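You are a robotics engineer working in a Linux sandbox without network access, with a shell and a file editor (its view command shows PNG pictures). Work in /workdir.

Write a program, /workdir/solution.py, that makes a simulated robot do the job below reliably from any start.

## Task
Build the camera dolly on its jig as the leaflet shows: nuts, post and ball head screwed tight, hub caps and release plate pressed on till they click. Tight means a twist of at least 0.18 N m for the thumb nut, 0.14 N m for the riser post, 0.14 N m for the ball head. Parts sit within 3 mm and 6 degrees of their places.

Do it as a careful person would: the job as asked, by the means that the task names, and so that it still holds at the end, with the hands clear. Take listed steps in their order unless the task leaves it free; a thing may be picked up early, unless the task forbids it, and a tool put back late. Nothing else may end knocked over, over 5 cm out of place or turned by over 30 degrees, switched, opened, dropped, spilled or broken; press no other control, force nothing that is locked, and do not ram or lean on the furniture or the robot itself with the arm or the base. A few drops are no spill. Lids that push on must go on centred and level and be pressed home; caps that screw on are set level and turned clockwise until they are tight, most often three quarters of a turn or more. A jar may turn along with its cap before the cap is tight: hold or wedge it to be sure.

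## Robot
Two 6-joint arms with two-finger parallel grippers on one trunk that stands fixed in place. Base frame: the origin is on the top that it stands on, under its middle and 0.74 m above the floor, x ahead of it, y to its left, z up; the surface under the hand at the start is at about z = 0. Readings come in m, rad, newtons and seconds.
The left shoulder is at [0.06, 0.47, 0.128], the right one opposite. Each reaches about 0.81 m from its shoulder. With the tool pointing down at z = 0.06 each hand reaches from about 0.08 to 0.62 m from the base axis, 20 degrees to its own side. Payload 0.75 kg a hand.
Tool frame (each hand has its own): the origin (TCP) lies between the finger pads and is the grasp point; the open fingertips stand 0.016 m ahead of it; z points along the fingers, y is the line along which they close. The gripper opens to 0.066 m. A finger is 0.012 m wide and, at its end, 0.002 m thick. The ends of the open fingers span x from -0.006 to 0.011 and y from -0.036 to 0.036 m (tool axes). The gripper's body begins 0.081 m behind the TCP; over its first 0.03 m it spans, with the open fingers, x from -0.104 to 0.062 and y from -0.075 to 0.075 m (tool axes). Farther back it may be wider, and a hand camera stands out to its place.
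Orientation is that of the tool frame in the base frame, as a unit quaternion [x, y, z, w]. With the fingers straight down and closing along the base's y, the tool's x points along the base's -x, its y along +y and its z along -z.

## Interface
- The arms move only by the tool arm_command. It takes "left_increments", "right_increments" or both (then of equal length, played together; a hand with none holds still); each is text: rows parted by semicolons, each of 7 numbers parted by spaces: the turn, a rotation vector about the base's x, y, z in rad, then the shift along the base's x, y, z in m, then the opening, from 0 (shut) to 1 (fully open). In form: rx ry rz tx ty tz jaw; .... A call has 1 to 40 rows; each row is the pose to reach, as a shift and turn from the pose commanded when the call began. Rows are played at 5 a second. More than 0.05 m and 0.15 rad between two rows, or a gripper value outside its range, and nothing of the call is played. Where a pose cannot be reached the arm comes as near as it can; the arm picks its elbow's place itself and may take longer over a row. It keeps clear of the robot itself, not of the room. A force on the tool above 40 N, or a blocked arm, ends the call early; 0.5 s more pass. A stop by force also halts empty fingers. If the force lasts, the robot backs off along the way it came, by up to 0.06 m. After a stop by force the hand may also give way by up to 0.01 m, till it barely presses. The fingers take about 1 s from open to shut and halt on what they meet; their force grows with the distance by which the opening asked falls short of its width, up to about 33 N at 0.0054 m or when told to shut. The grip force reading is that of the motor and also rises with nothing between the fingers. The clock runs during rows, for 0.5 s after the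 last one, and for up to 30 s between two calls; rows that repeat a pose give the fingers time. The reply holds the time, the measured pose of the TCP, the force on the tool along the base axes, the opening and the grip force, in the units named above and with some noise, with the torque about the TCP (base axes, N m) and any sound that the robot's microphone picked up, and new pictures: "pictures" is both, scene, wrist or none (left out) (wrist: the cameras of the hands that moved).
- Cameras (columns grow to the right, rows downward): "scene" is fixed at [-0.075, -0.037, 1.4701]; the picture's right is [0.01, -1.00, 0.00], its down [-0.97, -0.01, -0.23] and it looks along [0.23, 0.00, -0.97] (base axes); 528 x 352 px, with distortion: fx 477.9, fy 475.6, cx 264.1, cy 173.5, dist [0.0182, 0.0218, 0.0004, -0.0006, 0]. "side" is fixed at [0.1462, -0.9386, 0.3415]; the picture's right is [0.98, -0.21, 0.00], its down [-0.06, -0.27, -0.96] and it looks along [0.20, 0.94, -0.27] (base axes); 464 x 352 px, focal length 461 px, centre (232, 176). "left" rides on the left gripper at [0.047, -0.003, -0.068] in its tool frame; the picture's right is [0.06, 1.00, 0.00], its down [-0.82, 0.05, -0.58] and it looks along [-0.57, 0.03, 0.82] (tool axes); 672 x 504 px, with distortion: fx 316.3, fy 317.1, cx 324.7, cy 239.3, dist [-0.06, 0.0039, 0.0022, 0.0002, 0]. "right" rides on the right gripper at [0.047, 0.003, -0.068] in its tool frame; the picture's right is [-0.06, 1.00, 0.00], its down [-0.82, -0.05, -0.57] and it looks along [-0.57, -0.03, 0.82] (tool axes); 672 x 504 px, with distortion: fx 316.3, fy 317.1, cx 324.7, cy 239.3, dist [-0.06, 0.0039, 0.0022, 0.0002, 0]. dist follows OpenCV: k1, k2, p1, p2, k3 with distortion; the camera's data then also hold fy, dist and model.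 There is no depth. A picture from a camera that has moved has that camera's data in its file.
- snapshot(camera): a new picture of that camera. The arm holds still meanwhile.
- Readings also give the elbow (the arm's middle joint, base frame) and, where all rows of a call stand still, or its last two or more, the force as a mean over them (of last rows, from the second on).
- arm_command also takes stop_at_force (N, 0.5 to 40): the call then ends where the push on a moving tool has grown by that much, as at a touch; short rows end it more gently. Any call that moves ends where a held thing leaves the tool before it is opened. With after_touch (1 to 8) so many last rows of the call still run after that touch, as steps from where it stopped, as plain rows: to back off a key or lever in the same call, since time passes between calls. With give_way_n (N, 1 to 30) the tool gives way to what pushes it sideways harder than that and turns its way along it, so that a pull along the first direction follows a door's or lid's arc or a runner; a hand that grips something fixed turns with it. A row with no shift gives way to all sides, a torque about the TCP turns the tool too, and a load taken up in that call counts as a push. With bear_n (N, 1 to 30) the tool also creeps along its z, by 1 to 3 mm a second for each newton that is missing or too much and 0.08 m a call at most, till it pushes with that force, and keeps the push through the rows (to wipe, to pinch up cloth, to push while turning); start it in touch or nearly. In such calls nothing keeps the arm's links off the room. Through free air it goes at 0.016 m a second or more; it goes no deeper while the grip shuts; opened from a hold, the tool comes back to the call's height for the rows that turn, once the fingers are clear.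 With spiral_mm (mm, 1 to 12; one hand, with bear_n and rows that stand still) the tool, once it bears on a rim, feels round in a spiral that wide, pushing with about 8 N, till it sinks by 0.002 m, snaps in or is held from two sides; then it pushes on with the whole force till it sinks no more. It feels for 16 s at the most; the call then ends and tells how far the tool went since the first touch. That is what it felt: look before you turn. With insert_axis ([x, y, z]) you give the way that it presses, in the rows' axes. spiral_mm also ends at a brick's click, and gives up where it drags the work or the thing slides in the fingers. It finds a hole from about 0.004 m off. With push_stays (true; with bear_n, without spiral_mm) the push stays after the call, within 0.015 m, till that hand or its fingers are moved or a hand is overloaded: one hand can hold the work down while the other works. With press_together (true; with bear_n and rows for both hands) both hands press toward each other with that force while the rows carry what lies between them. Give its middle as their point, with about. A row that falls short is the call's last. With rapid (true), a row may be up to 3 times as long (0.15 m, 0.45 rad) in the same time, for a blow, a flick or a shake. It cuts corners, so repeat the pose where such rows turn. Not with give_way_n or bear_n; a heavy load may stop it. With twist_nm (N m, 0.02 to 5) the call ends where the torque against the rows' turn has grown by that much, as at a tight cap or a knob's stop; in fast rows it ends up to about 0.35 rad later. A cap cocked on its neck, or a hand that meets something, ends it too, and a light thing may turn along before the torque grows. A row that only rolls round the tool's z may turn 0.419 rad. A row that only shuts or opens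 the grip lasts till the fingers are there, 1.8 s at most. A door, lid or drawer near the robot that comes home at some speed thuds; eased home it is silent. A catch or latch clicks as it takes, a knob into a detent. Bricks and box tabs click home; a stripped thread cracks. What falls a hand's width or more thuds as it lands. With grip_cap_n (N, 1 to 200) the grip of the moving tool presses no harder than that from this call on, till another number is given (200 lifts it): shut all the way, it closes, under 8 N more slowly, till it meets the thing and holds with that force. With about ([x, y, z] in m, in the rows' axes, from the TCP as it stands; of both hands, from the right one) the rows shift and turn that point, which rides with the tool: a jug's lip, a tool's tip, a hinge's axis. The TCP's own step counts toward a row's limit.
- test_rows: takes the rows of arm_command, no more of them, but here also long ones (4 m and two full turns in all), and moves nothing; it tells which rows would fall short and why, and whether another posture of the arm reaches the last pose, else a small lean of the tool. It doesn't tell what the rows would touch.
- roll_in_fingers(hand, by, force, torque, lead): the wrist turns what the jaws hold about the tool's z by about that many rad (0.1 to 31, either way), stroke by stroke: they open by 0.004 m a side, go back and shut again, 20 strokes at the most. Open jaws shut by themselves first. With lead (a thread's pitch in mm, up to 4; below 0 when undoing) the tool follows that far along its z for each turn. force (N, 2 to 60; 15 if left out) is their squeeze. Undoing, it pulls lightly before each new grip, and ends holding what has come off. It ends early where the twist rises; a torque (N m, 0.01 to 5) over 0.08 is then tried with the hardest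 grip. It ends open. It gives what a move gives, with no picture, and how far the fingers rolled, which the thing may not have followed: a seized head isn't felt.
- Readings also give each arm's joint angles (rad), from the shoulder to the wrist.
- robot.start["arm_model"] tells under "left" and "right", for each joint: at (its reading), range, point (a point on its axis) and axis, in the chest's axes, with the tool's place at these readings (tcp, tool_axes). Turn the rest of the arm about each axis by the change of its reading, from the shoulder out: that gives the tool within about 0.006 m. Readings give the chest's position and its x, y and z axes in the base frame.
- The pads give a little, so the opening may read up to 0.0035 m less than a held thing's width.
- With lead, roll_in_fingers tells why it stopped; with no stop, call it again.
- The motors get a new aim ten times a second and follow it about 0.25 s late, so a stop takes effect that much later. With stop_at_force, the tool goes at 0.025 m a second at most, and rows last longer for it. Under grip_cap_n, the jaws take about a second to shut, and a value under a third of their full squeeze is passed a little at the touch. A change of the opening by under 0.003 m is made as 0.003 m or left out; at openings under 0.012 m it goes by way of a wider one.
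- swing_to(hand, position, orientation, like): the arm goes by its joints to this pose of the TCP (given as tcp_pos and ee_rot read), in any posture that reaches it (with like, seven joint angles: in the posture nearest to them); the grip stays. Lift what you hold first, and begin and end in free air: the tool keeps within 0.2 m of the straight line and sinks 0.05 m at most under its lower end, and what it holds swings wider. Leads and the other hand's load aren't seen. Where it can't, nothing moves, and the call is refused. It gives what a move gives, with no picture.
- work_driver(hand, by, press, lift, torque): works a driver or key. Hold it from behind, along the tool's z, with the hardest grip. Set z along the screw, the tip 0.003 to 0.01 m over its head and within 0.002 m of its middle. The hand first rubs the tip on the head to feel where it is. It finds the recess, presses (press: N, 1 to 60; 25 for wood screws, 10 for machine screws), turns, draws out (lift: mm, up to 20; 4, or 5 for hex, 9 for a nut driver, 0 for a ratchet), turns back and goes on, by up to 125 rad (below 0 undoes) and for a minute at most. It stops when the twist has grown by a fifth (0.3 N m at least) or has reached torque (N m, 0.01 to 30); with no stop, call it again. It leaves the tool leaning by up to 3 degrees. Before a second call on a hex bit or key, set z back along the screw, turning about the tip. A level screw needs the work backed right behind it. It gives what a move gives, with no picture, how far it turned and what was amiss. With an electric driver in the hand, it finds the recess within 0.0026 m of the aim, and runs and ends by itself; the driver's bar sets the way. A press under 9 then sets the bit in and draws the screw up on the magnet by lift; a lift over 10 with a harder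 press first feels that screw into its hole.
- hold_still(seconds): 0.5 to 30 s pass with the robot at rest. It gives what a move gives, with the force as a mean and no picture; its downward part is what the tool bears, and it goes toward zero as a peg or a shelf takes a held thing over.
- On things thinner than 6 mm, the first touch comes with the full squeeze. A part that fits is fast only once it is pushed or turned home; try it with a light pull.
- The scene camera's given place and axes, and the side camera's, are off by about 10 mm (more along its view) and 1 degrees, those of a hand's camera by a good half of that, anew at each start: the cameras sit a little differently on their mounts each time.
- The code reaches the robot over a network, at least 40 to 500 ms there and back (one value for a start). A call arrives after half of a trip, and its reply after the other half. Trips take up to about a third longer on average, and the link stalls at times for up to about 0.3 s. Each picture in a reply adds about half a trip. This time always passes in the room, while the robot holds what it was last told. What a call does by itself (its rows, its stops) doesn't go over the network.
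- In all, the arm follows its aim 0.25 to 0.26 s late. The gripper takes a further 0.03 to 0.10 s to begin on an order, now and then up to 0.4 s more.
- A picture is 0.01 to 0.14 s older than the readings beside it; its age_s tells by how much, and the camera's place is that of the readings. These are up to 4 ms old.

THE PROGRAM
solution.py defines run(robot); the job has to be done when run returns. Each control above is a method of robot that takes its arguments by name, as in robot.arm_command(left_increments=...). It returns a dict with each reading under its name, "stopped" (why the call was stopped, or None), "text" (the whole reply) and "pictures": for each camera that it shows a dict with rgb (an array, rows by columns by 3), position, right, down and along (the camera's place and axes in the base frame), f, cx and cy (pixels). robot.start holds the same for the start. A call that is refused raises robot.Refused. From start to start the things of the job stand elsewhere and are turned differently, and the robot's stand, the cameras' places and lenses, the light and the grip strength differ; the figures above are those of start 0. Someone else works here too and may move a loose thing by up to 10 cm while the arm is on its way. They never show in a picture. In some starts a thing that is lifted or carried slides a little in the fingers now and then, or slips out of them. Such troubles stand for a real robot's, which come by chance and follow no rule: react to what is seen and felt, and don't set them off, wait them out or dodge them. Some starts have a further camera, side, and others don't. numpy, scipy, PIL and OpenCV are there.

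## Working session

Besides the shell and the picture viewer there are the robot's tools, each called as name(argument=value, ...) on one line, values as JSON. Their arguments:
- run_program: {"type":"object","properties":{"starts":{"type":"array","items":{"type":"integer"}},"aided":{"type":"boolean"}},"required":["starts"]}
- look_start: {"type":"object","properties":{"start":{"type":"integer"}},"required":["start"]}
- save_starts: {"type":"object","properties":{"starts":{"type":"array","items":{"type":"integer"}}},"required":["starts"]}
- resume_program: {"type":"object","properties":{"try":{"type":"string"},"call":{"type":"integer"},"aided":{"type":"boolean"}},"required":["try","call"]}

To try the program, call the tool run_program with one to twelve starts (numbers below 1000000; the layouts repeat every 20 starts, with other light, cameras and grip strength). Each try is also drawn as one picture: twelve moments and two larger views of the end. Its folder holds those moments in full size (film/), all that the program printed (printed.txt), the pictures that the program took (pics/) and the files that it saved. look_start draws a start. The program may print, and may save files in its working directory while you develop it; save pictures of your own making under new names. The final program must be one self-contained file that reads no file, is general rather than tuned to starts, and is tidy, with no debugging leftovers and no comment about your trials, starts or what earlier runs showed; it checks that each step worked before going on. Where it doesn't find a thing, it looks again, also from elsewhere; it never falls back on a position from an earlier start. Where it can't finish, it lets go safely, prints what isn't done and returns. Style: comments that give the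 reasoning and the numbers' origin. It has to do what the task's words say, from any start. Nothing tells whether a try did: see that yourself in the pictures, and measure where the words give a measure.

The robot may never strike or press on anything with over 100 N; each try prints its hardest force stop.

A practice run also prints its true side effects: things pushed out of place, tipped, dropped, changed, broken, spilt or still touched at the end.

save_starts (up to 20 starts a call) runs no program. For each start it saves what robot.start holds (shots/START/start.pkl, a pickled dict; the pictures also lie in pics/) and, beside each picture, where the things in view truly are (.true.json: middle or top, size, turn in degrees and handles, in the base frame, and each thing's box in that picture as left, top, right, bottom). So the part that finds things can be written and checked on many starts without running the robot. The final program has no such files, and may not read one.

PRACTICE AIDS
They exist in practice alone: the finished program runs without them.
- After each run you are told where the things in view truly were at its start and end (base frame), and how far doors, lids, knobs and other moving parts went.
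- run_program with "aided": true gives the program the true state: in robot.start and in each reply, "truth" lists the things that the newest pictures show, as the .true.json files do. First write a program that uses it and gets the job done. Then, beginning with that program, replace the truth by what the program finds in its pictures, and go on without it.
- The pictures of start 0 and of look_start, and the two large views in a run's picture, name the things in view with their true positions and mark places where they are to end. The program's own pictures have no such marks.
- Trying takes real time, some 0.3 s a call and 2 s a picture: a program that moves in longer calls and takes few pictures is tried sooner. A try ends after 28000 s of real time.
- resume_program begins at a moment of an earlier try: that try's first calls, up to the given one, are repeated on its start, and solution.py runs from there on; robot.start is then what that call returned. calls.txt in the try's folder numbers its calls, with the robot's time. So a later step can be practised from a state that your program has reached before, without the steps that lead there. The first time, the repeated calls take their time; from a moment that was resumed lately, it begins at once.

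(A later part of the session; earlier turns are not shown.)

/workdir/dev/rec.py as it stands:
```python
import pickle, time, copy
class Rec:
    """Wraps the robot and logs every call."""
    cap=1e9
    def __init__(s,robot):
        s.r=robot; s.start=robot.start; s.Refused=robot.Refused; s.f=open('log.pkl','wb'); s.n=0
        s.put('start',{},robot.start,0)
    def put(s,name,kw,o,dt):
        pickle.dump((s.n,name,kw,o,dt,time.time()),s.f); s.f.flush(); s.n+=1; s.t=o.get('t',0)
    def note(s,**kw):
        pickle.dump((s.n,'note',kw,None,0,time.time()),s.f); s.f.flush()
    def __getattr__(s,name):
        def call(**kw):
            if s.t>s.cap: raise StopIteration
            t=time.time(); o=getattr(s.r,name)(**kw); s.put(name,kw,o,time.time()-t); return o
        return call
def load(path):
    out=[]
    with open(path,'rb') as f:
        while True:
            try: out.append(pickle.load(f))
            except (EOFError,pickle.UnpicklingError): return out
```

run_program(starts=[20,21,22,30,31,37,24,26,28,29,32,33], aided=true)

```text
start 20: the program ran to its end; ended at 1179 s after 531 calls; force stops 0; side effects: none; picture: runs/021_start20/film.png
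truly, at the start (base frame, m): dolly axle middle [0.35, 0.089, 0.019], turned 161.0 degrees; skate wheel middle [0.32, 0.175, 0.037], turned 0.0 degrees; skate wheel middle [0.32, -0.125, 0.037], turned 0.0 degrees; dolly axle middle [0.433, -0.2, 0.019], turned -132.0 degrees; skate wheel middle [0.32, 0.245, 0.037], turned 0.0 degrees; skate wheel middle [0.32, -0.195, 0.037], turned 0.0 degrees; thumb nut middle [0.188, 0.256, 0.018], turned 120.0 degrees; hub cap middle [0.235, 0.175, 0.019], turned 19.0 degrees; hub cap middle [0.235, -0.125, 0.019], turned 19.0 degrees; thumb nut middle [0.291, -0.383, 0.012], turned 86.0 degrees; hub cap middle [0.235, 0.245, 0.019], turned 19.0 degrees; hub cap middle [0.235, -0.195, 0.019], turned 19.0 degrees; riser post middle [0.439, 0.389, 0.024], turned 122.0 degrees; ball head middle [0.494, -0.363, 0.023], turned -126.0 degrees; release plate middle [0.148, -0.149, 0.007], turned 2.0 degrees; dolly deck middle [0.315, 0.025, 0.051], turned -90.0 degrees
truly, at the end (base frame, m): dolly axle middle [0.248, 0.026, 0.05], turned 89.0 degrees; skate wheel middle [0.384, 0.071, 0.049], turned -1.0 degrees; skate wheel middle [0.383, -0.022, 0.05], turned 179.0 degrees; dolly axle middle [0.384, 0.024, 0.05], turned -91.0 degrees; skate wheel middle [0.248, 0.072, 0.049], turned 179.0 degrees; skate wheel middle [0.247, -0.02, 0.05], turned -1.0 degrees; thumb nut middle [0.383, 0.024, 0.065], turned -100.0 degrees; hub cap middle [0.384, 0.091, 0.05], turned 177.0 degrees; hub cap middle [0.247, -0.04, 0.05], turned 177.0 degrees; thumb nut middle [0.247, 0.026, 0.065], turned -158.0 degrees; hub cap middle [0.249, 0.093, 0.05], turned 4.0 degrees; hub cap middle [0.383, -0.042, 0.05], turned 2.0 degrees; riser post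 middle [0.315, 0.025, 0.067], turned 160.0 degrees; ball head middle [0.315, 0.025, 0.11], turned -14.0 degrees; release plate middle [0.315, 0.025, 0.142], turned 166.0 degrees; white plug middle [0.319, -0.455, 0.006], turned -179.0 degrees
mounted 15 t 1179 calls 532 cpu 86

start 21: the program ran to its end; ended at 1100 s after 513 calls; force stops 0; side effects: none; picture: runs/021_start21/film.png
truly, at the start (base frame, m): dolly axle middle [0.452, 0.173, 0.019], turned -108.0 degrees; skate wheel middle [0.32, 0.175, 0.037], turned 0.0 degrees; skate wheel middle [0.32, -0.125, 0.037], turned 0.0 degrees; dolly axle middle [0.473, -0.298, 0.015], turned 113.0 degrees; skate wheel middle [0.32, 0.245, 0.037], turned 0.0 degrees; skate wheel middle [0.32, -0.195, 0.037], turned 0.0 degrees; thumb nut middle [0.185, 0.282, 0.018], turned -119.0 degrees; hub cap middle [0.235, 0.175, 0.019], turned 19.0 degrees; hub cap middle [0.235, -0.125, 0.019], turned 19.0 degrees; thumb nut middle [0.306, -0.325, 0.018], turned -122.0 degrees; hub cap middle [0.235, 0.245, 0.019], turned 19.0 degrees; hub cap middle [0.235, -0.195, 0.019], turned 19.0 degrees; riser post middle [0.274, 0.304, 0.024], turned -79.0 degrees; ball head middle [0.372, -0.371, 0.029], turned 167.0 degrees; release plate middle [0.143, -0.078, 0.007], turned -139.0 degrees; dolly deck middle [0.315, 0.025, 0.051], turned -90.0 degrees
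truly, at the end (base frame, m): dolly axle middle [0.383, 0.026, 0.05], turned -90.0 degrees; skate wheel middle [0.383, 0.072, 0.049], turned 0.0 degrees; skate wheel middle [0.383, -0.02, 0.05], turned -180.0 degrees; dolly axle middle [0.247, 0.026, 0.05], turned -91.0 degrees; skate wheel middle [0.247, 0.072, 0.05], turned -1.0 degrees; skate wheel middle [0.246, -0.02, 0.05], turned -1.0 degrees; thumb nut middle [0.383, 0.025, 0.065], turned 20.0 degrees; hub cap middle [0.248, 0.092, 0.05], turned 2.0 degrees; hub cap middle [0.246, -0.041, 0.05], turned 177.0 degrees; thumb nut middle [0.247, 0.026, 0.065], turned 55.0 degrees; hub cap middle [0.383, 0.092, 0.05], turned 175.0 degrees; hub cap middle [0.383, -0.041, 0.05], turned 2.0 degrees; riser post middle [0.315, 0.025, 0.067], turned -156.0 degrees; ball head middle [0.315, 0.025, 0.11], turned -95.0 degrees; release plate middle [0.315, 0.025, 0.142], turned 85.0 degrees; white plug middle [0.319, -0.455, 0.006], turned -179.0 degrees
mounted 15 t 1100 calls 514 cpu 89

start 22: the program ran to its end; ended at 1191 s after 548 calls; force stops 0; side effects: none; picture: runs/021_start22/film.png
truly, at the start (base frame, m): dolly axle middle [0.47, 0.094, 0.019], turned 27.0 degrees; skate wheel middle [0.37, 0.125, 0.037], turned 0.0 degrees; skate wheel middle [0.37, -0.175, 0.037], turned 0.0 degrees; dolly axle middle [0.465, -0.215, 0.019], turned -90.0 degrees; skate wheel middle [0.37, 0.195, 0.037], turned 0.0 degrees; skate wheel middle [0.37, -0.245, 0.037], turned 0.0 degrees; thumb nut middle [0.393, 0.39, 0.014], turned 5.0 degrees; hub cap middle [0.285, 0.125, 0.019], turned 19.0 degrees; hub cap middle [0.285, -0.175, 0.019], turned 19.0 degrees; thumb nut middle [0.388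, -0.438, 0.014], turned 4.0 degrees; hub cap middle [0.285, 0.195, 0.019], turned 19.0 degrees; hub cap middle [0.285, -0.245, 0.019], turned 19.0 degrees; riser post middle [0.463, 0.34, 0.024], turned 59.0 degrees; ball head middle [0.524, -0.245, 0.025], turned -84.0 degrees; release plate middle [0.25, -0.107, 0.018], turned -137.0 degrees; dolly deck middle [0.365, -0.025, 0.051], turned -90.0 degrees
truly, at the end (base frame, m): dolly axle middle [0.297, -0.024, 0.05], turned -91.0 degrees; skate wheel middle [0.434, 0.02, 0.05], turned 179.0 degrees; skate wheel middle [0.432, -0.072, 0.05], turned 179.0 degrees; dolly axle middle [0.433, -0.026, 0.05], turned 89.0 degrees; skate wheel middle [0.298, 0.022, 0.049], turned 179.0 degrees; skate wheel middle [0.296, -0.07, 0.05], turned -1.0 degrees; thumb nut middle [0.297, -0.024, 0.065], turned -11.0 degrees; hub cap middle [0.434, 0.04, 0.05], turned 174.0 degrees; hub cap middle [0.295, -0.091, 0.05], turned 177.0 degrees; thumb nut middle [0.433, -0.026, 0.065], turned -59.0 degrees; hub cap middle [0.299, 0.042, 0.05], turned 172.0 degrees; hub cap middle [0.431, -0.093, 0.05], turned 0.0 degrees; riser post middle [0.365, -0.025, 0.067], turned -28.0 degrees; ball head middle [0.365, -0.025, 0.11], turned -161.0 degrees; release plate middle [0.365, -0.025, 0.142], turned 19.0 degrees; white plug middle [0.369, -0.505, 0.006], turned -179.0 degrees
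mounted 15 t 1191 calls 549 cpu 91

start 30: the program ran to its end; ended at 1690 s after 684 calls; force stops 0; side effects: none; picture: runs/021_start30/film.png
truly, at the start (base frame, m): dolly axle middle [0.307, 0.104, 0.019], turned 160.0 degrees; skate wheel middle [0.32, 0.175, 0.037], turned 0.0 degrees; skate wheel middle [0.32, -0.125, 0.037], turned 0.0 degrees; dolly axle middle [0.423, -0.26, 0.019], turned 179.0 degrees; skate wheel middle [0.32, 0.245, 0.037], turned 0.0 degrees; skate wheel middle [0.32, -0.195, 0.037], turned 0.0 degrees; thumb nut middle [0.436, 0.417, 0.018], turned -142.0 degrees; hub cap middle [0.235, 0.175, 0.019], turned 19.0 degrees; hub cap middle [0.235, -0.125, 0.019], turned 19.0 degrees; thumb nut middle [0.342, -0.408, 0.007], turned -5.0 degrees; hub cap middle [0.235, 0.245, 0.019], turned 19.0 degrees; hub cap middle [0.235, -0.195, 0.019], turned 19.0 degrees; riser post middle [0.31, 0.415, 0.024], turned -132.0 degrees; ball head middle [0.446, -0.35, 0.031], turned 39.0 degrees; release plate middle [0.166, -0.271, 0.017], turned 124.0 degrees; dolly deck middle [0.315, 0.025, 0.051], turned -90.0 degrees
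truly, at the end (base frame, m): dolly axle middle [0.384, 0.026, 0.05], turned 89.0 degrees; skate wheel middle [0.384, 0.072, 0.05], turned -1.0 degrees; skate wheel middle [0.383, -0.02, 0.05], turned 179.0 degrees; dolly axle middle [0.248, 0.026, 0.05], turned -90.0 degrees; skate wheel middle [0.248, 0.072, 0.049], turned 180.0 degrees; skate wheel middle [0.248, -0.02, 0.05], turned 0.0 degrees; thumb nut middle [0.384, 0.025, 0.065], turned -43.0 degrees; hub cap middle [0.248, 0.092, 0.05], turned 0.0 degrees; hub cap middle [0.247, -0.041, 0.05], turned 178.0 degrees; thumb nut middle [0.248, 0.025, 0.065], turned -136.0 degrees; hub cap middle [0.385, 0.092, 0.05], turned 1.0 degrees; hub cap middle [0.383, -0.041, 0.05], turned 1.0 degrees; riser post middle [0.316, 0.025, 0.067], turned 156.0 degrees; ball head middle [0.316, 0.025, 0.11], turned -68.0 degrees; release plate middle [0.316, 0.025, 0.142], turned -68.0 degrees; red plug middle [0.311, 0.495, 0.007], turned -2.0 degrees
thumb nut: the left arm was stopped: stopped in row 1 (left hand): the held thing left the tool; the commanded pose is now the measured one
thumb nut: there is no clear way
wheel: the left arm was stopped: stopped in row 4 (left hand): the held thing left the tool; the commanded pose is now the measured one
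riser post: the left arm was stopped: no reach
ball head: the right arm was stopped: stopped in row 1 (right hand): the held thing left the tool; the commanded pose is now the measured one
ball head: the ball head is not where it was
ball head: the ball head is not where it was
ball head: there is no clear way
ball head: a straight move is out of reach
ball head: the ball head is not where it was
release plate: the release plate does not go on
mounted 15 t 1689 calls 685 cpu 210

start 31: the program ran to its end; ended at 1185 s after 529 calls; force stops 0; side effects: none; picture: runs/021_start31/film.png
truly, at the start (base frame, m): dolly axle middle [0.41, 0.191, 0.019], turned 66.0 degrees; skate wheel middle [0.32, 0.225, 0.037], turned 0.0 degrees; skate wheel middle [0.32, -0.075, 0.037], turned 0.0 degrees; dolly axle middle [0.497, -0.272, 0.011], turned 126.0 degrees; skate wheel middle [0.32, 0.295, 0.037], turned 0.0 degrees; skate wheel middle [0.32, -0.145, 0.037], turned 0.0 degrees; thumb nut middle [0.162, 0.285, 0.012], turned -137.0 degrees; hub cap middle [0.235, 0.225, 0.019], turned 19.0 degrees; hub cap middle [0.235, -0.075, 0.019], turned 19.0 degrees; thumb nut middle [0.346, -0.241, 0.018], turned -70.0 degrees; hub cap middle [0.235, 0.295, 0.019], turned 19.0 degrees; hub cap middle [0.235, -0.145, 0.019], turned 19.0 degrees; riser post middle [0.499, 0.381, 0.013], turned -6.0 degrees; ball head middle [0.402, -0.143, 0.031], turned 8.0 degrees; release plate middle [0.166, -0.285, 0.017], turned 61.0 degrees; dolly deck middle [0.315, 0.075, 0.051], turned -90.0 degrees
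truly, at the end (base frame, m): dolly axle middle [0.383, 0.075, 0.05], turned 89.0 degrees; skate wheel middle [0.384, 0.121, 0.05], turned 179.0 degrees; skate wheel middle [0.247, 0.029, 0.05], turned 0.0 degrees; dolly axle middle [0.247, 0.076, 0.05], turned -90.0 degrees; skate wheel middle [0.247, 0.122, 0.049], turned 180.0 degrees; skate wheel middle [0.382, 0.027, 0.05], turned 179.0 degrees; thumb nut middle [0.383, 0.074, 0.065], turned -69.0 degrees; hub cap middle [0.247, 0.142, 0.05], turned 6.0 degrees; hub cap middle [0.247, 0.009, 0.05], turned 5.0 degrees; thumb nut middle [0.247, 0.076, 0.065], turned 83.0 degrees; hub cap middle [0.384, 0.141, 0.05], turned 175.0 degrees; hub cap middle [0.382, 0.008, 0.05], turned 6.0 degrees; riser post middle [0.315, 0.075, 0.067], turned 4.0 degrees; ball head middle [0.315, 0.075, 0.11], turned -97.0 degrees; release plate middle [0.315, 0.075, 0.142], turned 83.0 degrees; white plug middle [0.319, -0.405, 0.006], turned -179.0 degrees
axle: the left arm was stopped: stopped in row 4 (left hand): the held thing left the tool; the commanded pose is now the measured one
mounted 15 t 1185 calls 529 cpu 87

start 37: the program ran to its end; ended at 1162 s after 517 calls; force stops 0; side effects: none; picture: runs/021_start37/film.png
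truly, at the start (base frame, m): dolly axle middle [0.433, 0.152, 0.019], turned -153.0 degrees; skate wheel middle [0.32, 0.075, 0.037], turned 0.0 degrees; skate wheel middle [0.32, -0.225, 0.037], turned 0.0 degrees; dolly axle middle [0.486, -0.443, 0.008], turned -79.0 degrees; skate wheel middle [0.32, 0.145, 0.037], turned 0.0 degrees; skate wheel middle [0.32, -0.295, 0.037], turned 0.0 degrees; thumb nut middle [0.469, 0.219, 0.012], turned 172.0 degrees; hub cap middle [0.235, 0.075, 0.019], turned 19.0 degrees; hub cap middle [0.235, -0.225, 0.019], turned 19.0 degrees; thumb nut middle [0.334, -0.333, 0.018], turned -177.0 degrees; hub cap middle [0.235, 0.145, 0.019], turned 19.0 degrees; hub cap middle [0.235, -0.295, 0.019], turned 19.0 degrees; riser post middle [0.384, 0.272, 0.024], turned 28.0 degrees; ball head middle [0.363, -0.411, 0.031], turned 25.0 degrees; release plate middle [0.167, -0.263, 0.017], turned 158.0 degrees; dolly deck middle [0.315, -0.075, 0.051], turned -90.0 degrees
truly, at the end (base frame, m): dolly axle middle [0.247, -0.076, 0.05], turned 90.0 degrees; skate wheel middle [0.247, -0.03, 0.049], turned 0.0 degrees; skate wheel middle [0.383, -0.121, 0.05], turned 180.0 degrees; dolly axle middle [0.383, -0.075, 0.05], turned 90.0 degrees; skate wheel middle [0.383, -0.029, 0.049], turned 0.0 degrees; skate wheel middle [0.247, -0.122, 0.05], turned 0.0 degrees; thumb nut middle [0.247, -0.076, 0.065], turned -87.0 degrees; hub cap middle [0.247, -0.01, 0.05], turned 178.0 degrees; hub cap middle [0.247, -0.143, 0.05], turned 180.0 degrees; thumb nut middle [0.383, -0.076, 0.065], turned -72.0 degrees; hub cap middle [0.383, -0.009, 0.05], turned 0.0 degrees; hub cap middle [0.383, -0.142, 0.05], turned 1.0 degrees; riser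 post middle [0.315, -0.076, 0.067], turned -78.0 degrees; ball head middle [0.315, -0.076, 0.11], turned -159.0 degrees; release plate middle [0.315, -0.076, 0.142], turned -159.0 degrees; white plug middle [0.319, -0.555, 0.006], turned -179.0 degrees
axle: the axle is not where it was
mounted 15 t 1162 calls 518 cpu 92

start 24: the program ran to its end; ended at 1415 s after 622 calls; force stops 0; side effects: none; picture: runs/021_start24/film.png
truly, at the start (base frame, m): dolly axle middle [0.423, 0.09, 0.019], turned 60.0 degrees; skate wheel middle [0.32, 0.125, 0.037], turned 0.0 degrees; skate wheel middle [0.32, -0.175, 0.037], turned 0.0 degrees; dolly axle middle [0.415, -0.215, 0.019], turned -90.0 degrees; skate wheel middle [0.32, 0.195, 0.037], turned 0.0 degrees; skate wheel middle [0.32, -0.245, 0.037], turned 0.0 degrees; thumb nut middle [0.251, 0.325, 0.018], turned 38.0 degrees; hub cap middle [0.235, 0.125, 0.019], turned 19.0 degrees; hub cap middle [0.235, -0.175, 0.019], turned 19.0 degrees; thumb nut middle [0.292, -0.308, 0.018], turned 103.0 degrees; hub cap middle [0.235, 0.195, 0.019], turned 19.0 degrees; hub cap middle [0.235, -0.245, 0.019], turned 19.0 degrees; riser post middle [0.185, 0.181, 0.024], turned 5.0 degrees; ball head middle [0.488, -0.293, 0.024], turned -126.0 degrees; release plate middle [0.19, -0.398, 0.018], turned -104.0 degrees; dolly deck middle [0.315, -0.025, 0.051], turned -90.0 degrees
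truly, at the end (base frame, m): dolly axle middle [0.247, -0.025, 0.05], turned 89.0 degrees; skate wheel middle [0.383, 0.02, 0.049], turned 0.0 degrees; skate wheel middle [0.383, -0.072, 0.05], turned 180.0 degrees; dolly axle middle [0.383, -0.026, 0.05], turned -90.0 degrees; skate wheel middle [0.247, 0.021, 0.049], turned 179.0 degrees; skate wheel middle [0.246, -0.071, 0.05], turned 179.0 degrees; thumb nut middle [0.247, -0.024, 0.065], turned 121.0 degrees; hub cap middle [0.384, 0.041, 0.05], turned 1.0 degrees; hub cap middle [0.246, -0.092, 0.05], turned 1.0 degrees; thumb nut middle [0.383, -0.026, 0.065], turned -104.0 degrees; hub cap middle [0.247, 0.041, 0.05], turned 177.0 degrees; hub cap middle [0.383, -0.092, 0.05], turned 0.0 degrees; riser post middle [0.315, -0.025, 0.067], turned 97.0 degrees; ball head middle [0.315, -0.025, 0.11], turned -73.0 degrees; release plate middle [0.315, -0.025, 0.142], turned 107.0 degrees; white plug middle [0.319, -0.505, 0.006], turned -179.0 degrees
axle: the axle is not where it was
axle: the right arm was stopped: stopped in row 4 (right hand): the held thing left the tool; the commanded pose is now the measured one
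ball head: the right arm was stopped: stopped in row 1 (right hand): the held thing left the tool; the commanded pose is now the measured one
release plate: the right arm was stopped: no reach
release plate: the right arm was stopped: no reach
release plate: the right arm was stopped: no reach
release plate: the right arm was stopped: no reach
release plate: the right arm was stopped: no reach
release plate: the right arm was stopped: no reach
mounted 15 t 1415 calls 623 cpu 134

start 26: the program ran to its end; ended at 1054 s after 506 calls; force stops 0; side effects: none; picture: runs/021_start26/film.png
truly, at the start (base frame, m): dolly axle middle [0.438, 0.244, 0.019], turned -56.0 degrees; skate wheel middle [0.32, 0.175, 0.037], turned 0.0 degrees; skate wheel middle [0.32, -0.125, 0.037], turned 0.0 degrees; dolly axle middle [0.387, -0.236, 0.019], turned 0.0 degrees; skate wheel middle [0.32, 0.245, 0.037], turned 0.0 degrees; skate wheel middle [0.32, -0.195, 0.037], turned 0.0 degrees; thumb nut middle [0.346, 0.391, 0.018], turned 111.0 degrees; hub cap middle [0.235, 0.175, 0.019], turned 19.0 degrees; hub cap middle [0.235, -0.125, 0.019], turned 19.0 degrees; thumb nut middle [0.356, -0.313, 0.018], turned -72.0 degrees; hub cap middle [0.235, 0.245, 0.019], turned 19.0 degrees; riser post middle [0.448, 0.376, 0.024], turned 130.0 degrees; ball head middle [0.446, -0.316, 0.028], turned 101.0 degrees; release plate middle [0.252, -0.247, 0.018], turned 152.0 degrees; dolly deck middle [0.315, 0.025, 0.051], turned -90.0 degrees; work board middle [0.315, 0.025, 0.021], turned -90.0 degrees
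truly, at the end (base frame, m): dolly axle middle [0.383, 0.024, 0.05], turned -90.0 degrees; skate wheel middle [0.383, 0.07, 0.049], turned 0.0 degrees; skate wheel middle [0.383, -0.022, 0.05], turned -180.0 degrees; dolly axle middle [0.246, 0.024, 0.05], turned 90.0 degrees; skate wheel middle [0.246, 0.07, 0.05], turned 0.0 degrees; skate wheel middle [0.246, -0.022, 0.05], turned 0.0 degrees; thumb nut middle [0.382, 0.025, 0.065], turned -155.0 degrees; hub cap middle [0.246, 0.091, 0.05], turned 3.0 degrees; hub cap middle [0.383, -0.042, 0.05], turned 179.0 degrees; thumb nut middle [0.246, 0.025, 0.065], turned 102.0 degrees; hub cap middle [0.383, 0.091, 0.05], turned 178.0 degrees; hub cap middle [0.246, -0.042, 0.05], turned 1.0 degrees; riser post middle [0.314, 0.025, 0.067], turned 171.0 degrees; ball head middle [0.314, 0.025, 0.11], turned -57.0 degrees; release plate middle [0.314, 0.025, 0.142], turned 124.0 degrees; white plug middle [0.319, -0.455, 0.006], turned -179.0 degrees
hub cap: the hub cap is not where it was
mounted 15 t 1054 calls 507 cpu 105

start 28: the program ran to its end; ended at 1148 s after 543 calls; force stops 0; side effects: none; picture: runs/021_start28/film.png
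truly, at the start (base frame, m): dolly axle middle [0.384, 0.155, 0.019], turned -83.0 degrees; skate wheel middle [0.32, 0.075, 0.037], turned 0.0 degrees; skate wheel middle [0.32, -0.225, 0.037], turned 0.0 degrees; dolly axle middle [0.497, -0.322, 0.011], turned -13.0 degrees; skate wheel middle [0.32, 0.145, 0.037], turned 0.0 degrees; skate wheel middle [0.32, -0.295, 0.037], turned 0.0 degrees; thumb nut middle [0.432, 0.268, 0.018], turned -73.0 degrees; hub cap middle [0.235, 0.075, 0.019], turned 19.0 degrees; hub cap middle [0.235, -0.225, 0.019], turned 19.0 degrees; thumb nut middle [0.3, -0.402, 0.018], turned -38.0 degrees; hub cap middle [0.235, 0.145, 0.019], turned 19.0 degrees; hub cap middle [0.235, -0.295, 0.019], turned 19.0 degrees; riser post middle [0.239, 0.254, 0.024], turned -27.0 degrees; ball head middle [0.394, -0.413, 0.031], turned -112.0 degrees; release plate middle [0.243, -0.355, 0.018], turned -109.0 degrees; dolly deck middle [0.315, -0.075, 0.051], turned -90.0 degrees
truly, at the end (base frame, m): dolly axle middle [0.248, -0.074, 0.05], turned -92.0 degrees; skate wheel middle [0.249, -0.028, 0.049], turned 178.0 degrees; skate wheel middle [0.382, -0.122, 0.05], turned 178.0 degrees; dolly axle middle [0.384, -0.076, 0.05], turned 88.0 degrees; skate wheel middle [0.385, -0.03, 0.05], turned 178.0 degrees; skate wheel middle [0.246, -0.12, 0.05], turned -2.0 degrees; thumb nut middle [0.248, -0.074, 0.065], turned -1.0 degrees; hub cap middle [0.386, -0.01, 0.05], turned 0.0 degrees; hub cap middle [0.246, -0.141, 0.05], turned 174.0 degrees; thumb nut middle [0.384, -0.076, 0.065], turned 141.0 degrees; hub cap middle [0.249, -0.008, 0.05], turned 176.0 degrees; hub cap middle [0.382, -0.143, 0.05], turned 0.0 degrees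; riser post middle [0.316, -0.075, 0.067], turned -64.0 degrees; ball head middle [0.316, -0.075, 0.11], turned -159.0 degrees; release plate middle [0.316, -0.075, 0.142], turned 20.0 degrees; white plug middle [0.319, -0.555, 0.006], turned -179.0 degrees
thumb nut: the thumb nut does not go on
wheel: the right arm was stopped: stopped in row 4 (right hand): the held thing left the tool; the commanded pose is now the measured one
mounted 15 t 1148 calls 544 cpu 86

start 29: the program ran to its end; ended at 1363 s after 617 calls; force stops 3, the hardest at 52 N; side effects: none; picture: runs/021_start29/film.png
truly, at the start (base frame, m): dolly axle middle [0.487, 0.32, 0.019], turned -124.0 degrees; skate wheel middle [0.37, 0.225, 0.037], turned 0.0 degrees; skate wheel middle [0.37, -0.075, 0.037], turned 0.0 degrees; dolly axle middle [0.44, -0.189, 0.019], turned 173.0 degrees; skate wheel middle [0.37, 0.295, 0.037], turned 0.0 degrees; skate wheel middle [0.37, -0.145, 0.037], turned 0.0 degrees; thumb nut middle [0.399, 0.427, 0.018], turned 143.0 degrees; hub cap middle [0.285, 0.225, 0.019], turned 19.0 degrees; hub cap middle [0.285, -0.075, 0.019], turned 19.0 degrees; thumb nut middle [0.397, -0.309, 0.018], turned 56.0 degrees; hub cap middle [0.285, 0.295, 0.019], turned 19.0 degrees; hub cap middle [0.285, -0.145, 0.019], turned 19.0 degrees; riser post middle [0.27, 0.356, 0.024], turned 147.0 degrees; ball head middle [0.491, -0.275, 0.031], turned 113.0 degrees; release plate middle [0.191, -0.055, 0.007], turned -156.0 degrees; dolly deck middle [0.365, 0.075, 0.051], turned -90.0 degrees
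truly, at the end (base frame, m): dolly axle middle [0.433, 0.075, 0.05], turned 90.0 degrees; skate wheel middle [0.433, 0.121, 0.05], turned 0.0 degrees; skate wheel middle [0.297, 0.028, 0.049], turned -180.0 degrees; dolly axle middle [0.297, 0.075, 0.05], turned -90.0 degrees; skate wheel middle [0.297, 0.121, 0.049], turned -180.0 degrees; skate wheel middle [0.433, 0.029, 0.049], turned 0.0 degrees; thumb nut middle [0.433, 0.075, 0.065], turned -130.0 degrees; hub cap middle [0.433, 0.141, 0.05], turned 178.0 degrees; hub cap middle [0.433, 0.008, 0.05], turned 2.0 degrees; thumb nut middle [0.297, 0.076, 0.065], turned 158.0 degrees; hub cap middle [0.297, 0.142, 0.05], turned 10.0 degrees; hub cap middle [0.298, 0.009, 0.05], turned 177.0 degrees; riser post middle [0.365, 0.076, 0.067], turned -174.0 degrees; ball head middle [0.365, 0.076, 0.11], turned -89.0 degrees; release plate middle [0.365, 0.076, 0.142], turned -89.0 degrees; red plug middle [0.361, 0.545, 0.007], turned -2.0 degrees
wheel: the right arm was stopped: stopped in row 4 (right hand): the held thing left the tool; the commanded pose is now the measured one
hub cap: the hub cap is not where it was
riser post: the left arm was stopped: stopped in row 4 (left hand): the held thing left the tool; the commanded pose is now the measured one
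riser post: the riser post has swung round in the fingers
riser post: the left arm was stopped: stopped in row 7 (left hand): the force on the tool passed its limit at 52 N (the readings are from after the stop); the commanded pose is now the measured one
riser post: the left arm was stopped: stopped in row 8 (left hand): the force on the tool passed its limit at 52 N (the readings are from after the stop); the commanded pose is now the measured one
riser post: the left arm was stopped: stopped in row 8 (left hand): the force on the tool passed its limit at 42 N (the readings are from after the stop); the commanded pose is now the measured one
riser post: the riser post is not where it was
mounted 15 t 1363 calls 618 cpu 115

start 32: the program ran to its end; ended at 1189 s after 558 calls; force stops 0; side effects: none; picture: runs/021_start32/film.png
truly, at the start (base frame, m): dolly axle middle [0.478, 0.254, 0.019], turned -14.0 degrees; skate wheel middle [0.37, 0.175, 0.037], turned 0.0 degrees; skate wheel middle [0.37, -0.125, 0.037], turned 0.0 degrees; dolly axle middle [0.465, -0.165, 0.019], turned -90.0 degrees; skate wheel middle [0.37, 0.245, 0.037], turned 0.0 degrees; skate wheel middle [0.37, -0.195, 0.037], turned 0.0 degrees; thumb nut middle [0.29, 0.389, 0.018], turned 123.0 degrees; hub cap middle [0.285, 0.175, 0.019], turned 19.0 degrees; hub cap middle [0.285, -0.125, 0.019], turned 19.0 degrees; thumb nut middle [0.396, -0.317, 0.018], turned -55.0 degrees; hub cap middle [0.285, 0.245, 0.019], turned 19.0 degrees; hub cap middle [0.285, -0.195, 0.019], turned 19.0 degrees; riser post middle [0.366, 0.37, 0.024], turned -17.0 degrees; ball head middle [0.54, -0.249, 0.02], turned 37.0 degrees; release plate middle [0.204, -0.223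, 0.014], turned -54.0 degrees; dolly deck middle [0.365, 0.025, 0.051], turned -90.0 degrees
truly, at the end (base frame, m): dolly axle middle [0.433, 0.026, 0.05], turned -90.0 degrees; skate wheel middle [0.433, 0.072, 0.05], turned 0.0 degrees; skate wheel middle [0.433, -0.02, 0.05], turned 0.0 degrees; dolly axle middle [0.297, 0.026, 0.05], turned -90.0 degrees; skate wheel middle [0.297, 0.072, 0.05], turned 0.0 degrees; skate wheel middle [0.297, -0.02, 0.05], turned 0.0 degrees; thumb nut middle [0.433, 0.026, 0.065], turned -134.0 degrees; hub cap middle [0.297, 0.092, 0.05], turned 179.0 degrees; hub cap middle [0.433, -0.04, 0.05], turned 178.0 degrees; thumb nut middle [0.297, 0.026, 0.065], turned 123.0 degrees; hub cap middle [0.433, 0.093, 0.05], turned 178.0 degrees; hub cap middle [0.297, -0.041, 0.05], turned 5.0 degrees; riser post middle [0.365, 0.026, 0.067], turned -125.0 degrees; ball head middle [0.365, 0.026, 0.11], turned -101.0 degrees; release plate middle [0.365, 0.026, 0.142], turned -100.0 degrees; red plug middle [0.361, 0.495, 0.007], turned -2.0 degrees
mounted 15 t 1189 calls 559 cpu 85

start 33: the program ran to its end; ended at 1107 s after 517 calls; force stops 0; side effects: none; picture: runs/021_start33/film.png
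truly, at the start (base frame, m): dolly axle middle [0.435, 0.064, 0.019], turned -179.0 degrees; skate wheel middle [0.37, 0.125, 0.037], turned 0.0 degrees; skate wheel middle [0.37, -0.175, 0.037], turned 0.0 degrees; dolly axle middle [0.465, -0.241, 0.019], turned 139.0 degrees; skate wheel middle [0.37, 0.195, 0.037], turned 0.0 degrees; skate wheel middle [0.37, -0.245, 0.037], turned 0.0 degrees; thumb nut middle [0.272, 0.262, 0.018], turned 10.0 degrees; hub cap middle [0.285, 0.125, 0.019], turned 19.0 degrees; hub cap middle [0.285, -0.175, 0.019], turned 19.0 degrees; thumb nut middle [0.339, -0.316, 0.018], turned 112.0 degrees; hub cap middle [0.285, 0.195, 0.019], turned 19.0 degrees; hub cap middle [0.285, -0.245, 0.019], turned 19.0 degrees; riser post middle [0.506, 0.285, 0.024], turned -95.0 degrees; ball head middle [0.54, -0.378, 0.02], turned 92.0 degrees; release plate middle [0.331, -0.38, 0.018], turned -13.0 degrees; dolly deck middle [0.365, -0.025, 0.051], turned -90.0 degrees
truly, at the end (base frame, m): dolly axle middle [0.433, -0.027, 0.05], turned 89.0 degrees; skate wheel middle [0.434, 0.019, 0.05], turned -1.0 degrees; skate wheel middle [0.432, -0.073, 0.05], turned 179.0 degrees; dolly axle middle [0.297, -0.026, 0.05], turned -90.0 degrees; skate wheel middle [0.297, 0.021, 0.049], turned 180.0 degrees; skate wheel middle [0.297, -0.072, 0.05], turned 0.0 degrees; thumb nut middle [0.297, -0.025, 0.065], turned 127.0 degrees; hub cap middle [0.432, -0.093, 0.05], turned 178.0 degrees; thumb nut middle [0.433, -0.026, 0.065], turned -179.0 degrees; hub cap middle [0.297, -0.092, 0.05], turned 173.0 degrees; riser post middle [0.365, -0.025, 0.067], turned -66.0 degrees; ball head middle [0.365, -0.025, 0.11], turned -156.0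 degrees; release plate middle [0.365, -0.025, 0.142], turned -156.0 degrees; white plug middle [0.369, -0.505, 0.006], turned -179.0 degrees; white plug middle [0.411, -0.505, 0.006], turned -179.0 degrees; yellow plug middle [0.449, -0.503, 0.006], turned -178.0 degrees
hub cap: the hub cap is not where it was
mounted 15 t 1107 calls 518 cpu 89
```

View /workdir/runs/021_start33/film.png

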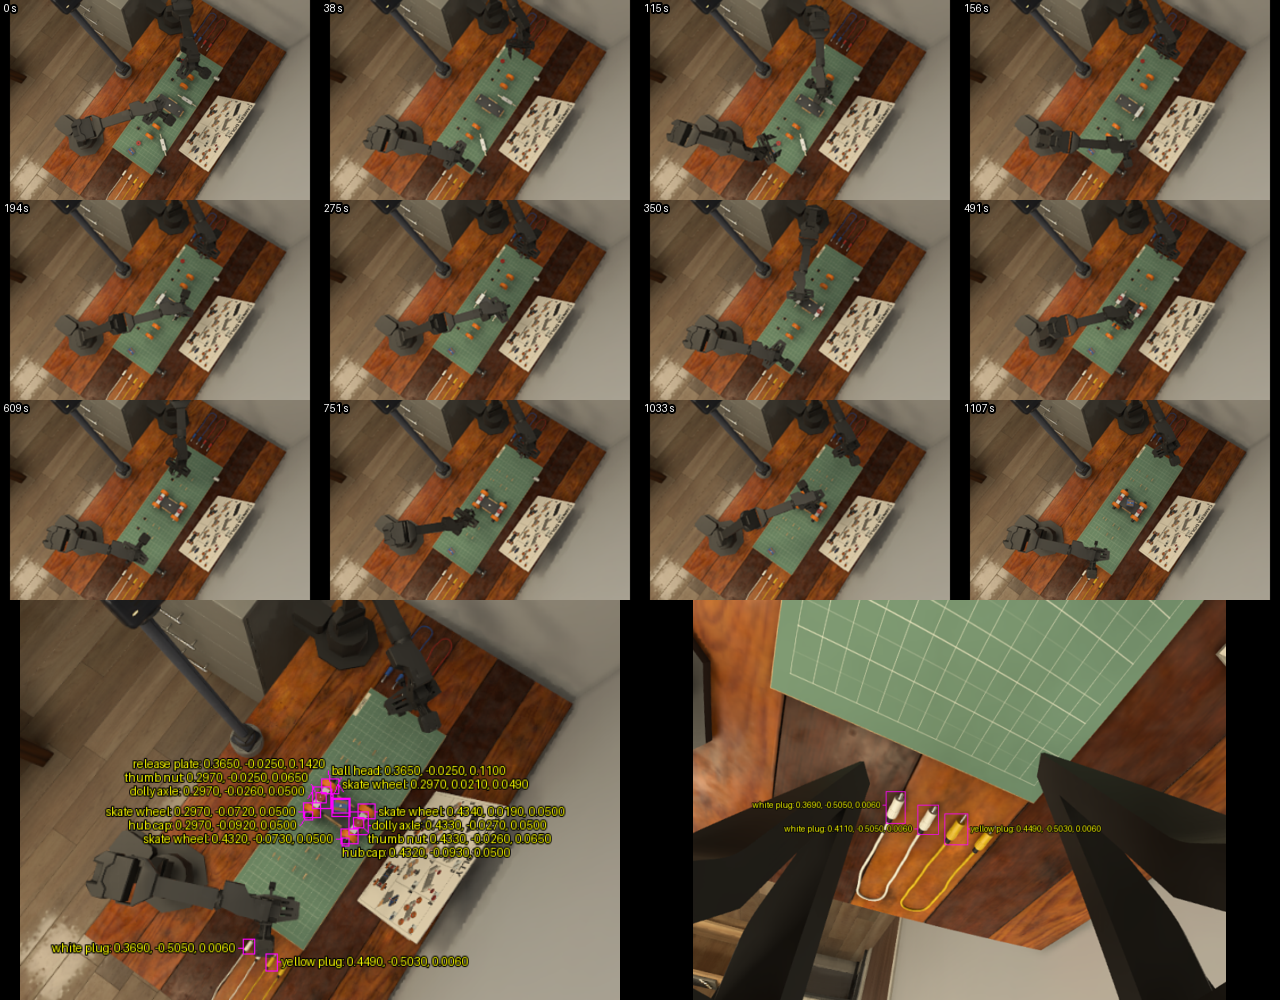

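```bash
cd /workdir/dev; cat tr.sh os.sh pv.py tt.py cl.py sc.py; grep -n "TROUBLE" ../runs/021_start{29,30,24}/trace.txt | cut -c1-170
```

```text
#!/bin/bash
# tr.sh RUN from-call to-call : compact trace
grep -v "   view\|settle\|twin\|checkpoint\|] spot" /workdir/runs/$1/trace.txt | awk -v a=$2 -v b=$3 '{n=substr($1,2)+0} n>=a && n<=b' | sed 's/  */ /g; s/\[ /[/g; s/stopped in row//; s/; the commanded pose is now the measured one//; s/\(\.[0-9]\)0\b/\1/g' | cut -c1-${4:-150}
#!/bin/bash
# sheet of the overlays of a run
cd /workdir/dev && python - "$@" <<'PY'
import sys,glob,cv2
from cam import save,sheet
fs=sorted(glob.glob('/workdir/runs/%s/o*.*g'%sys.argv[1])); a=int(sys.argv[2]) if len(sys.argv)>2 else 0; b=int(sys.argv[3]) if len(sys.argv)>3 else 99
print(len(fs)); save('a',sheet([cv2.imread(f)[...,::-1] for f in fs[a:b]],min(5,len(fs[a:b]))))
PY
"""pv.py RUN n... : wrist pictures of these calls"""
from rec import load
import sys,cv2,numpy as np
from cam import save,sheet
ns=[int(x) for x in sys.argv[2:]]; ims=[]
for n,name,kw,o,dt,tm in load('/workdir/runs/%s/log.pkl'%sys.argv[1]):
    if n in ns and o is not None:
        for p in (o.get('pictures') or {}).values():
            im=cv2.resize((255*(p['rgb']/255.)**0.7).astype(np.uint8),None,fx=.65,fy=.65,interpolation=cv2.INTER_AREA); cv2.putText(im,str(n),(5,22),0,0.7,(255,255,0),2); ims.append(im)
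save('a',sheet(ims,min(3,len(ims))))
"""tt.py RUN name a b : truth of the thing of that name nearest the hand (rel. to the deck's start), on change"""
from rec import load
import sys,glob,numpy as np
run=sys.argv[1]; pats=sys.argv[2].split(','); a,b=int(sys.argv[3]),int(sys.argv[4])
log=load(glob.glob('/workdir/runs/'+run+'/log.pkl')[0]); last=None; O=None; out=[]
for n,name,kw,o,dt,tm in log:
    if o is None or not o.get('truth'): continue
    if O is None:
        d=[t for t in o['truth'] if 'deck' in t['name']]
        if d: O=np.array(d[0]['centre'])*[1,1,0]
    if not a<=n<=b: continue
    h=kw.get('hand') or ('left' if 'left_increments' in kw else 'right'); p=np.array(o[h+'_tcp_pos']); s=''
    for pat in pats:
        ts=[t for t in o['truth'] if pat in t['name']]
        if ts:
            t=min(ts,key=lambda t:np.linalg.norm(t['centre']-p)); c=(t['centre']-O)*1e3
            s+=' %s %.0f,%.0f z%.0f y%.0f t%d'%(pat[0],c[0],c[1],t['foot_top_z'][0]*1e3,t['yaw'],t['tilt'])
    if s!=last: out.append('[%d]%s'%(n,s))
    last=s
print(' |'.join(out)[:3500])
"""cl.py RUN a b : calls with tool pose (in the mat's frame as the program had it)"""
from lib import *
import sys
run=sys.argv[1]; a,b=int(sys.argv[2]),int(sys.argv[3])
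log=load('/workdir/runs/'+run+'/log.pkl'); s=Dev(Fake(log[0][3]))
for n,name,kw,o,dt,tm in log:
    if o is None or name=='note' or n>b: continue
    for ar in s.arms: ar.take(o)
    for ar in s.arms:
        if ar.fresh is not None: s.picture(ar)
    if n<a: continue
    for ar in s.arms:
        inc=kw.get(ar.name+'_increments')
        if inc or kw.get('hand')==ar.name:
            T=ar.tool(); tips=[carry(T,[0.003,sg*(ar.width/2+.001),0.016])*1e3 for sg in (1,-1)]
            print(n,name[:5],ar.name[0],len(inc.split(';')) if inc else '', 'pad',np.round(carry(T,[0,0,.01])*1e3,1),'tilt %.1f roll %.2f w %.1f'%(angle(T[:3,2],-EZ)/DEG,ar.roll(ar.q),ar.width*1e3),'tipz %.1f %.1f'%(tips[0][2],tips[1][2]),'F',np.round(ar.force),'tw %.2f'%ar.twist,(o['stopped'] or '')[:40])
import sys,re,glob
for r in sys.argv[1:]:
    out='';t0=None
    for l in open('/workdir/runs/%s/trace.txt'%r):
        w=l.split()
        if len(w)<3: continue
        if w[2]=='plan': kind=w[3]+' '+w[4]; k0=1
        if w[2]=='stroke':
            if k0: out+='\n %s %s:'%(w[0],kind); k0=0
            out+=' %.1f(%s%s)'%(float(w[5])-float(w[3]),w[7][1:] if w[7][0]=='0' else w[7],'S' if w[10]=='True' else ''); t0=None
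        if w[2]=='tighten':
            if t0 is None: t0=float(w[3]); out+=' T'
            out+=' %.0f:%.0f'%((float(w[3])-t0)*100,float(w[7])*100)
        if w[2]=='TROUBLE' and not k0: out+=' !'+' '.join(w[-4:]); k0=1
    print(r,out)
../runs/021_start29/trace.txt:358:[281 616] TROUBLE the right arm was stopped: stopped in row 4 (right hand): the held thing left the tool; the commanded pose is now the 
../runs/021_start29/trace.txt:446:[333 736] TROUBLE the hub cap is not where it was
../runs/021_start29/trace.txt:596:[430 945] TROUBLE the left arm was stopped: stopped in row 4 (left hand): the held thing left the tool; the commanded pose is now the me
../runs/021_start29/trace.txt:603:[432 950] TROUBLE the riser post has swung round in the fingers
../runs/021_start29/trace.txt:611:[437 960] TROUBLE the left arm was stopped: stopped in row 7 (left hand): the force on the tool passed its limit at 52 N (the readings a
../runs/021_start29/trace.txt:619:[441 968] TROUBLE the left arm was stopped: stopped in row 8 (left hand): the force on the tool passed its limit at 52 N (the readings a
../runs/021_start29/trace.txt:627:[445 976] TROUBLE the left arm was stopped: stopped in row 8 (left hand): the force on the tool passed its limit at 42 N (the readings a
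../runs/021_start29/trace.txt:653:[461 1015] TROUBLE the riser post is not where it was
../runs/021_start30/trace.txt:193:[142 321] TROUBLE the left arm was stopped: stopped in row 1 (left hand): the held thing left the tool; the commanded pose is now the me
../runs/021_start30/trace.txt:246:[183 428] TROUBLE there is no clear way
../runs/021_start30/trace.txt:324:[268 597] TROUBLE the left arm was stopped: stopped in row 4 (left hand): the held thing left the tool; the commanded pose is now the me
../runs/021_start30/trace.txt:590:[436 945] TROUBLE the left arm was stopped: no reach
../runs/021_start30/trace.txt:657:[501 1090] TROUBLE the right arm was stopped: stopped in row 1 (right hand): the held thing left the tool; the commanded pose is now the
../runs/021_start30/trace.txt:682:[509 1123] TROUBLE the ball head is not where it was
../runs/021_start30/trace.txt:728:[530 1243] TROUBLE the ball head is not where it was
../runs/021_start30/trace.txt:776:[554 1361] TROUBLE there is no clear way
../runs/021_start30/trace.txt:784:[559 1378] TROUBLE a straight move is out of reach
../runs/021_start30/trace.txt:795:[564 1397] TROUBLE the ball head is not where it was
../runs/021_start30/trace.txt:932:[653 1612] TROUBLE the release plate does not go on
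../runs/021_start24/trace.txt:72:[18 111] TROUBLE the axle is not where it was
../runs/021_start24/trace.txt:100:[30 142] TROUBLE the right arm was stopped: stopped in row 4 (right hand): the held thing left the tool; the commanded pose is now the m
../runs/021_start24/trace.txt:636:[473 1004] TROUBLE the right arm was stopped: stopped in row 1 (right hand): the held thing left the tool; the commanded pose is now the
../runs/021_start24/trace.txt:752:[543 1178] TROUBLE the right arm was stopped: no reach
../runs/021_start24/trace.txt:766:[550 1205] TROUBLE the right arm was stopped: no reach
../runs/021_start24/trace.txt:780:[557 1231] TROUBLE the right arm was stopped: no reach
../runs/021_start24/trace.txt:794:[563 1252] TROUBLE the right arm was stopped: no reach
../runs/021_start24/trace.txt:808:[569 1274] TROUBLE the right arm was stopped: no reach
../runs/021_start24/trace.txt:822:[575 1297] TROUBLE the right arm was stopped: no reach
```

```bash
cd /workdir/dev; ./tr.sh 021_start24 528 590 170 | grep -v "track\|deck" | head -70; python3 - <<'EOF'
from rec import load
for run,ns in (('021_start24',(541,542,543)),('021_start30',(434,435,436))):
  for n,name,kw,o,dt,tm in load('/workdir/runs/%s/log.pkl'%run):
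    if n in ns and o: print(n,name,[l[:400] for l in o['text'].split('\n') if 'reach' in l or 'short' in l],[v for k,v in o.items() if 'joint' in k])
print(load('/workdir/runs/021_start24/log.pkl')[0][3]['arm_model']['right']['range'])
EOF
```

```text
[529 1156] stop  16 (right hand): the torque grew by the amount asked
[530 1158] stroke 0.62 to 2.04 twist -0.03 spun 18.5 True [-1.5 -1.9 -0.1] w 43.6 out -0.6
[532 1159] tighten 2.066 lag 0.019 twist 0.16
[533 1160] tighten 2.121 lag 0.014 twist 0.16
[534 1161] tighten 2.169 lag 0.016 twist 0.23
[535 1162] tighten 2.217 lag 0.018 twist 0.24
[536 1163] tighten 2.258 lag 0.027 twist 0.27
[537 1164] tighten 2.311 lag 0.024 twist 0.26
[540 1169] plan release plate 0 1.0 right pick 1.0 slack 5.0 tilt 0 [-125.62 -373.23 18.21] None
[542 1177] stop no reach
[543 1178] TROUBLE the right arm was stopped: no reach
[545 1189] plan release plate 0 2.9 right pick 0.8 slack 5.0 tilt 0 [-124.85 -373.03 18.2] None
[549 1204] stop no reach
[550 1205] TROUBLE the right arm was stopped: no reach
[552 1215] plan release plate 0 4.8 right pick 0.7 slack 5.0 tilt 0 [-124.84 -373.05 18.19] None
[556 1230] stop no reach
[557 1231] TROUBLE the right arm was stopped: no reach
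[559 1242] plan release plate 0 6.9 right pick 0.8 slack 5.0 tilt 0 [-124.87 -373.05 18.18] None
[562 1252] stop no reach
[563 1252] TROUBLE the right arm was stopped: no reach
[565 1263] plan release plate 0 8.8 right pick 0.7 slack 5.0 tilt 0 [-124.85 -373.06 18.2] None
[568 1274] stop no reach
[569 1274] TROUBLE the right arm was stopped: no reach
[571 1285] plan release plate 1 4.9 right pick 0.3 slack 5.0 tilt 15 [-124.88 -373.04 18.18] [0.0 -105.0 11.0]
[574 1296] stop no reach
[575 1297] TROUBLE the right arm was stopped: no reach
[577 1305] plan release plate 1 5.1 right pick 0.3 slack 5.0 tilt 15 [-125.24 -372.93 18.2] [-42.0 -115.0 11.0]
[581 1321] grabbed w 38.7 of 40.0 [-1.22 -0.71 -0.22 -3.82 4.18 0.79] [-1.0 -0.3 0.2]
[583 1329] grip [0.35 0.2 -0.56 11.12 -33.27 6.08]
[585 1332] down [1.11 0.22 0.58 1.64 1.04 0.66] [0.6 -0.6 6.2]
[587 1336] plan release plate 1 4.4 right pick 0.1 slack 5.0 tilt 0 [-40.91 -114.71 18.19] [0.0 -105.0 11.0]
541 arm_command [] [[0.602, -0.166, 0.0, 1.915, -0.07, 1.384, 2.176], [0.471, -0.586, 0.0, 2.621, 0.003, 1.117, 0.679], [0.0, -1.396]]
542 arm_command ["right hand out of reach, approached as far as the arm can: row 2 (row 2: the arm would meet the robot's body; short by 0.004 m and 0.0 rad)"] [[0.602, -0.166, 0.0, 1.915, -0.07, 1.384, 2.176], [0.478, -0.55, 0.0, 2.651, -0.003, 1.052, 0.689], [0.0, -1.222]]
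543 swing_to [] [[0.602, -0.166, 0.0, 1.915, -0.07, 1.384, 2.176], [0.48, -0.55, 0.0, 2.651, -0.007, 1.052, 0.695]]
434 arm_command [] [[0.864, 0.063, 0.0, 2.297, 1.117, 0.49, 1.531], [0.572, -0.148, 0.0, 1.936, -0.01, 1.37, 2.103], [0.873, -5.061]]
435 arm_command ["left hand out of reach, approached as far as the arm can: row 32 (row 32: the arm would meet the robot's body; short by 0.023 m and 0.017 rad)"] [[-0.525, -0.426, 0.0, 2.747, 1.072, 0.927, 1.152], [0.569, -0.152, 0.0, 1.939, -0.01, 1.375, 2.101], [4.189, 0.0]]
436 swing_to [] [[-0.525, -0.426, 0.0, 2.747, 1.077, 0.927, 1.143], [0.569, -0.152, 0.0, 1.941, -0.01, 1.375, 2.101]]
[[-3.05433, 3.05433], [-1.81514, 1.22173], [0.0, 0.0], [0.03491, 3.10669], [-3.05433, 3.05433], [-1.8326, 2.19911], [-3.05433, 3.05433]]
```

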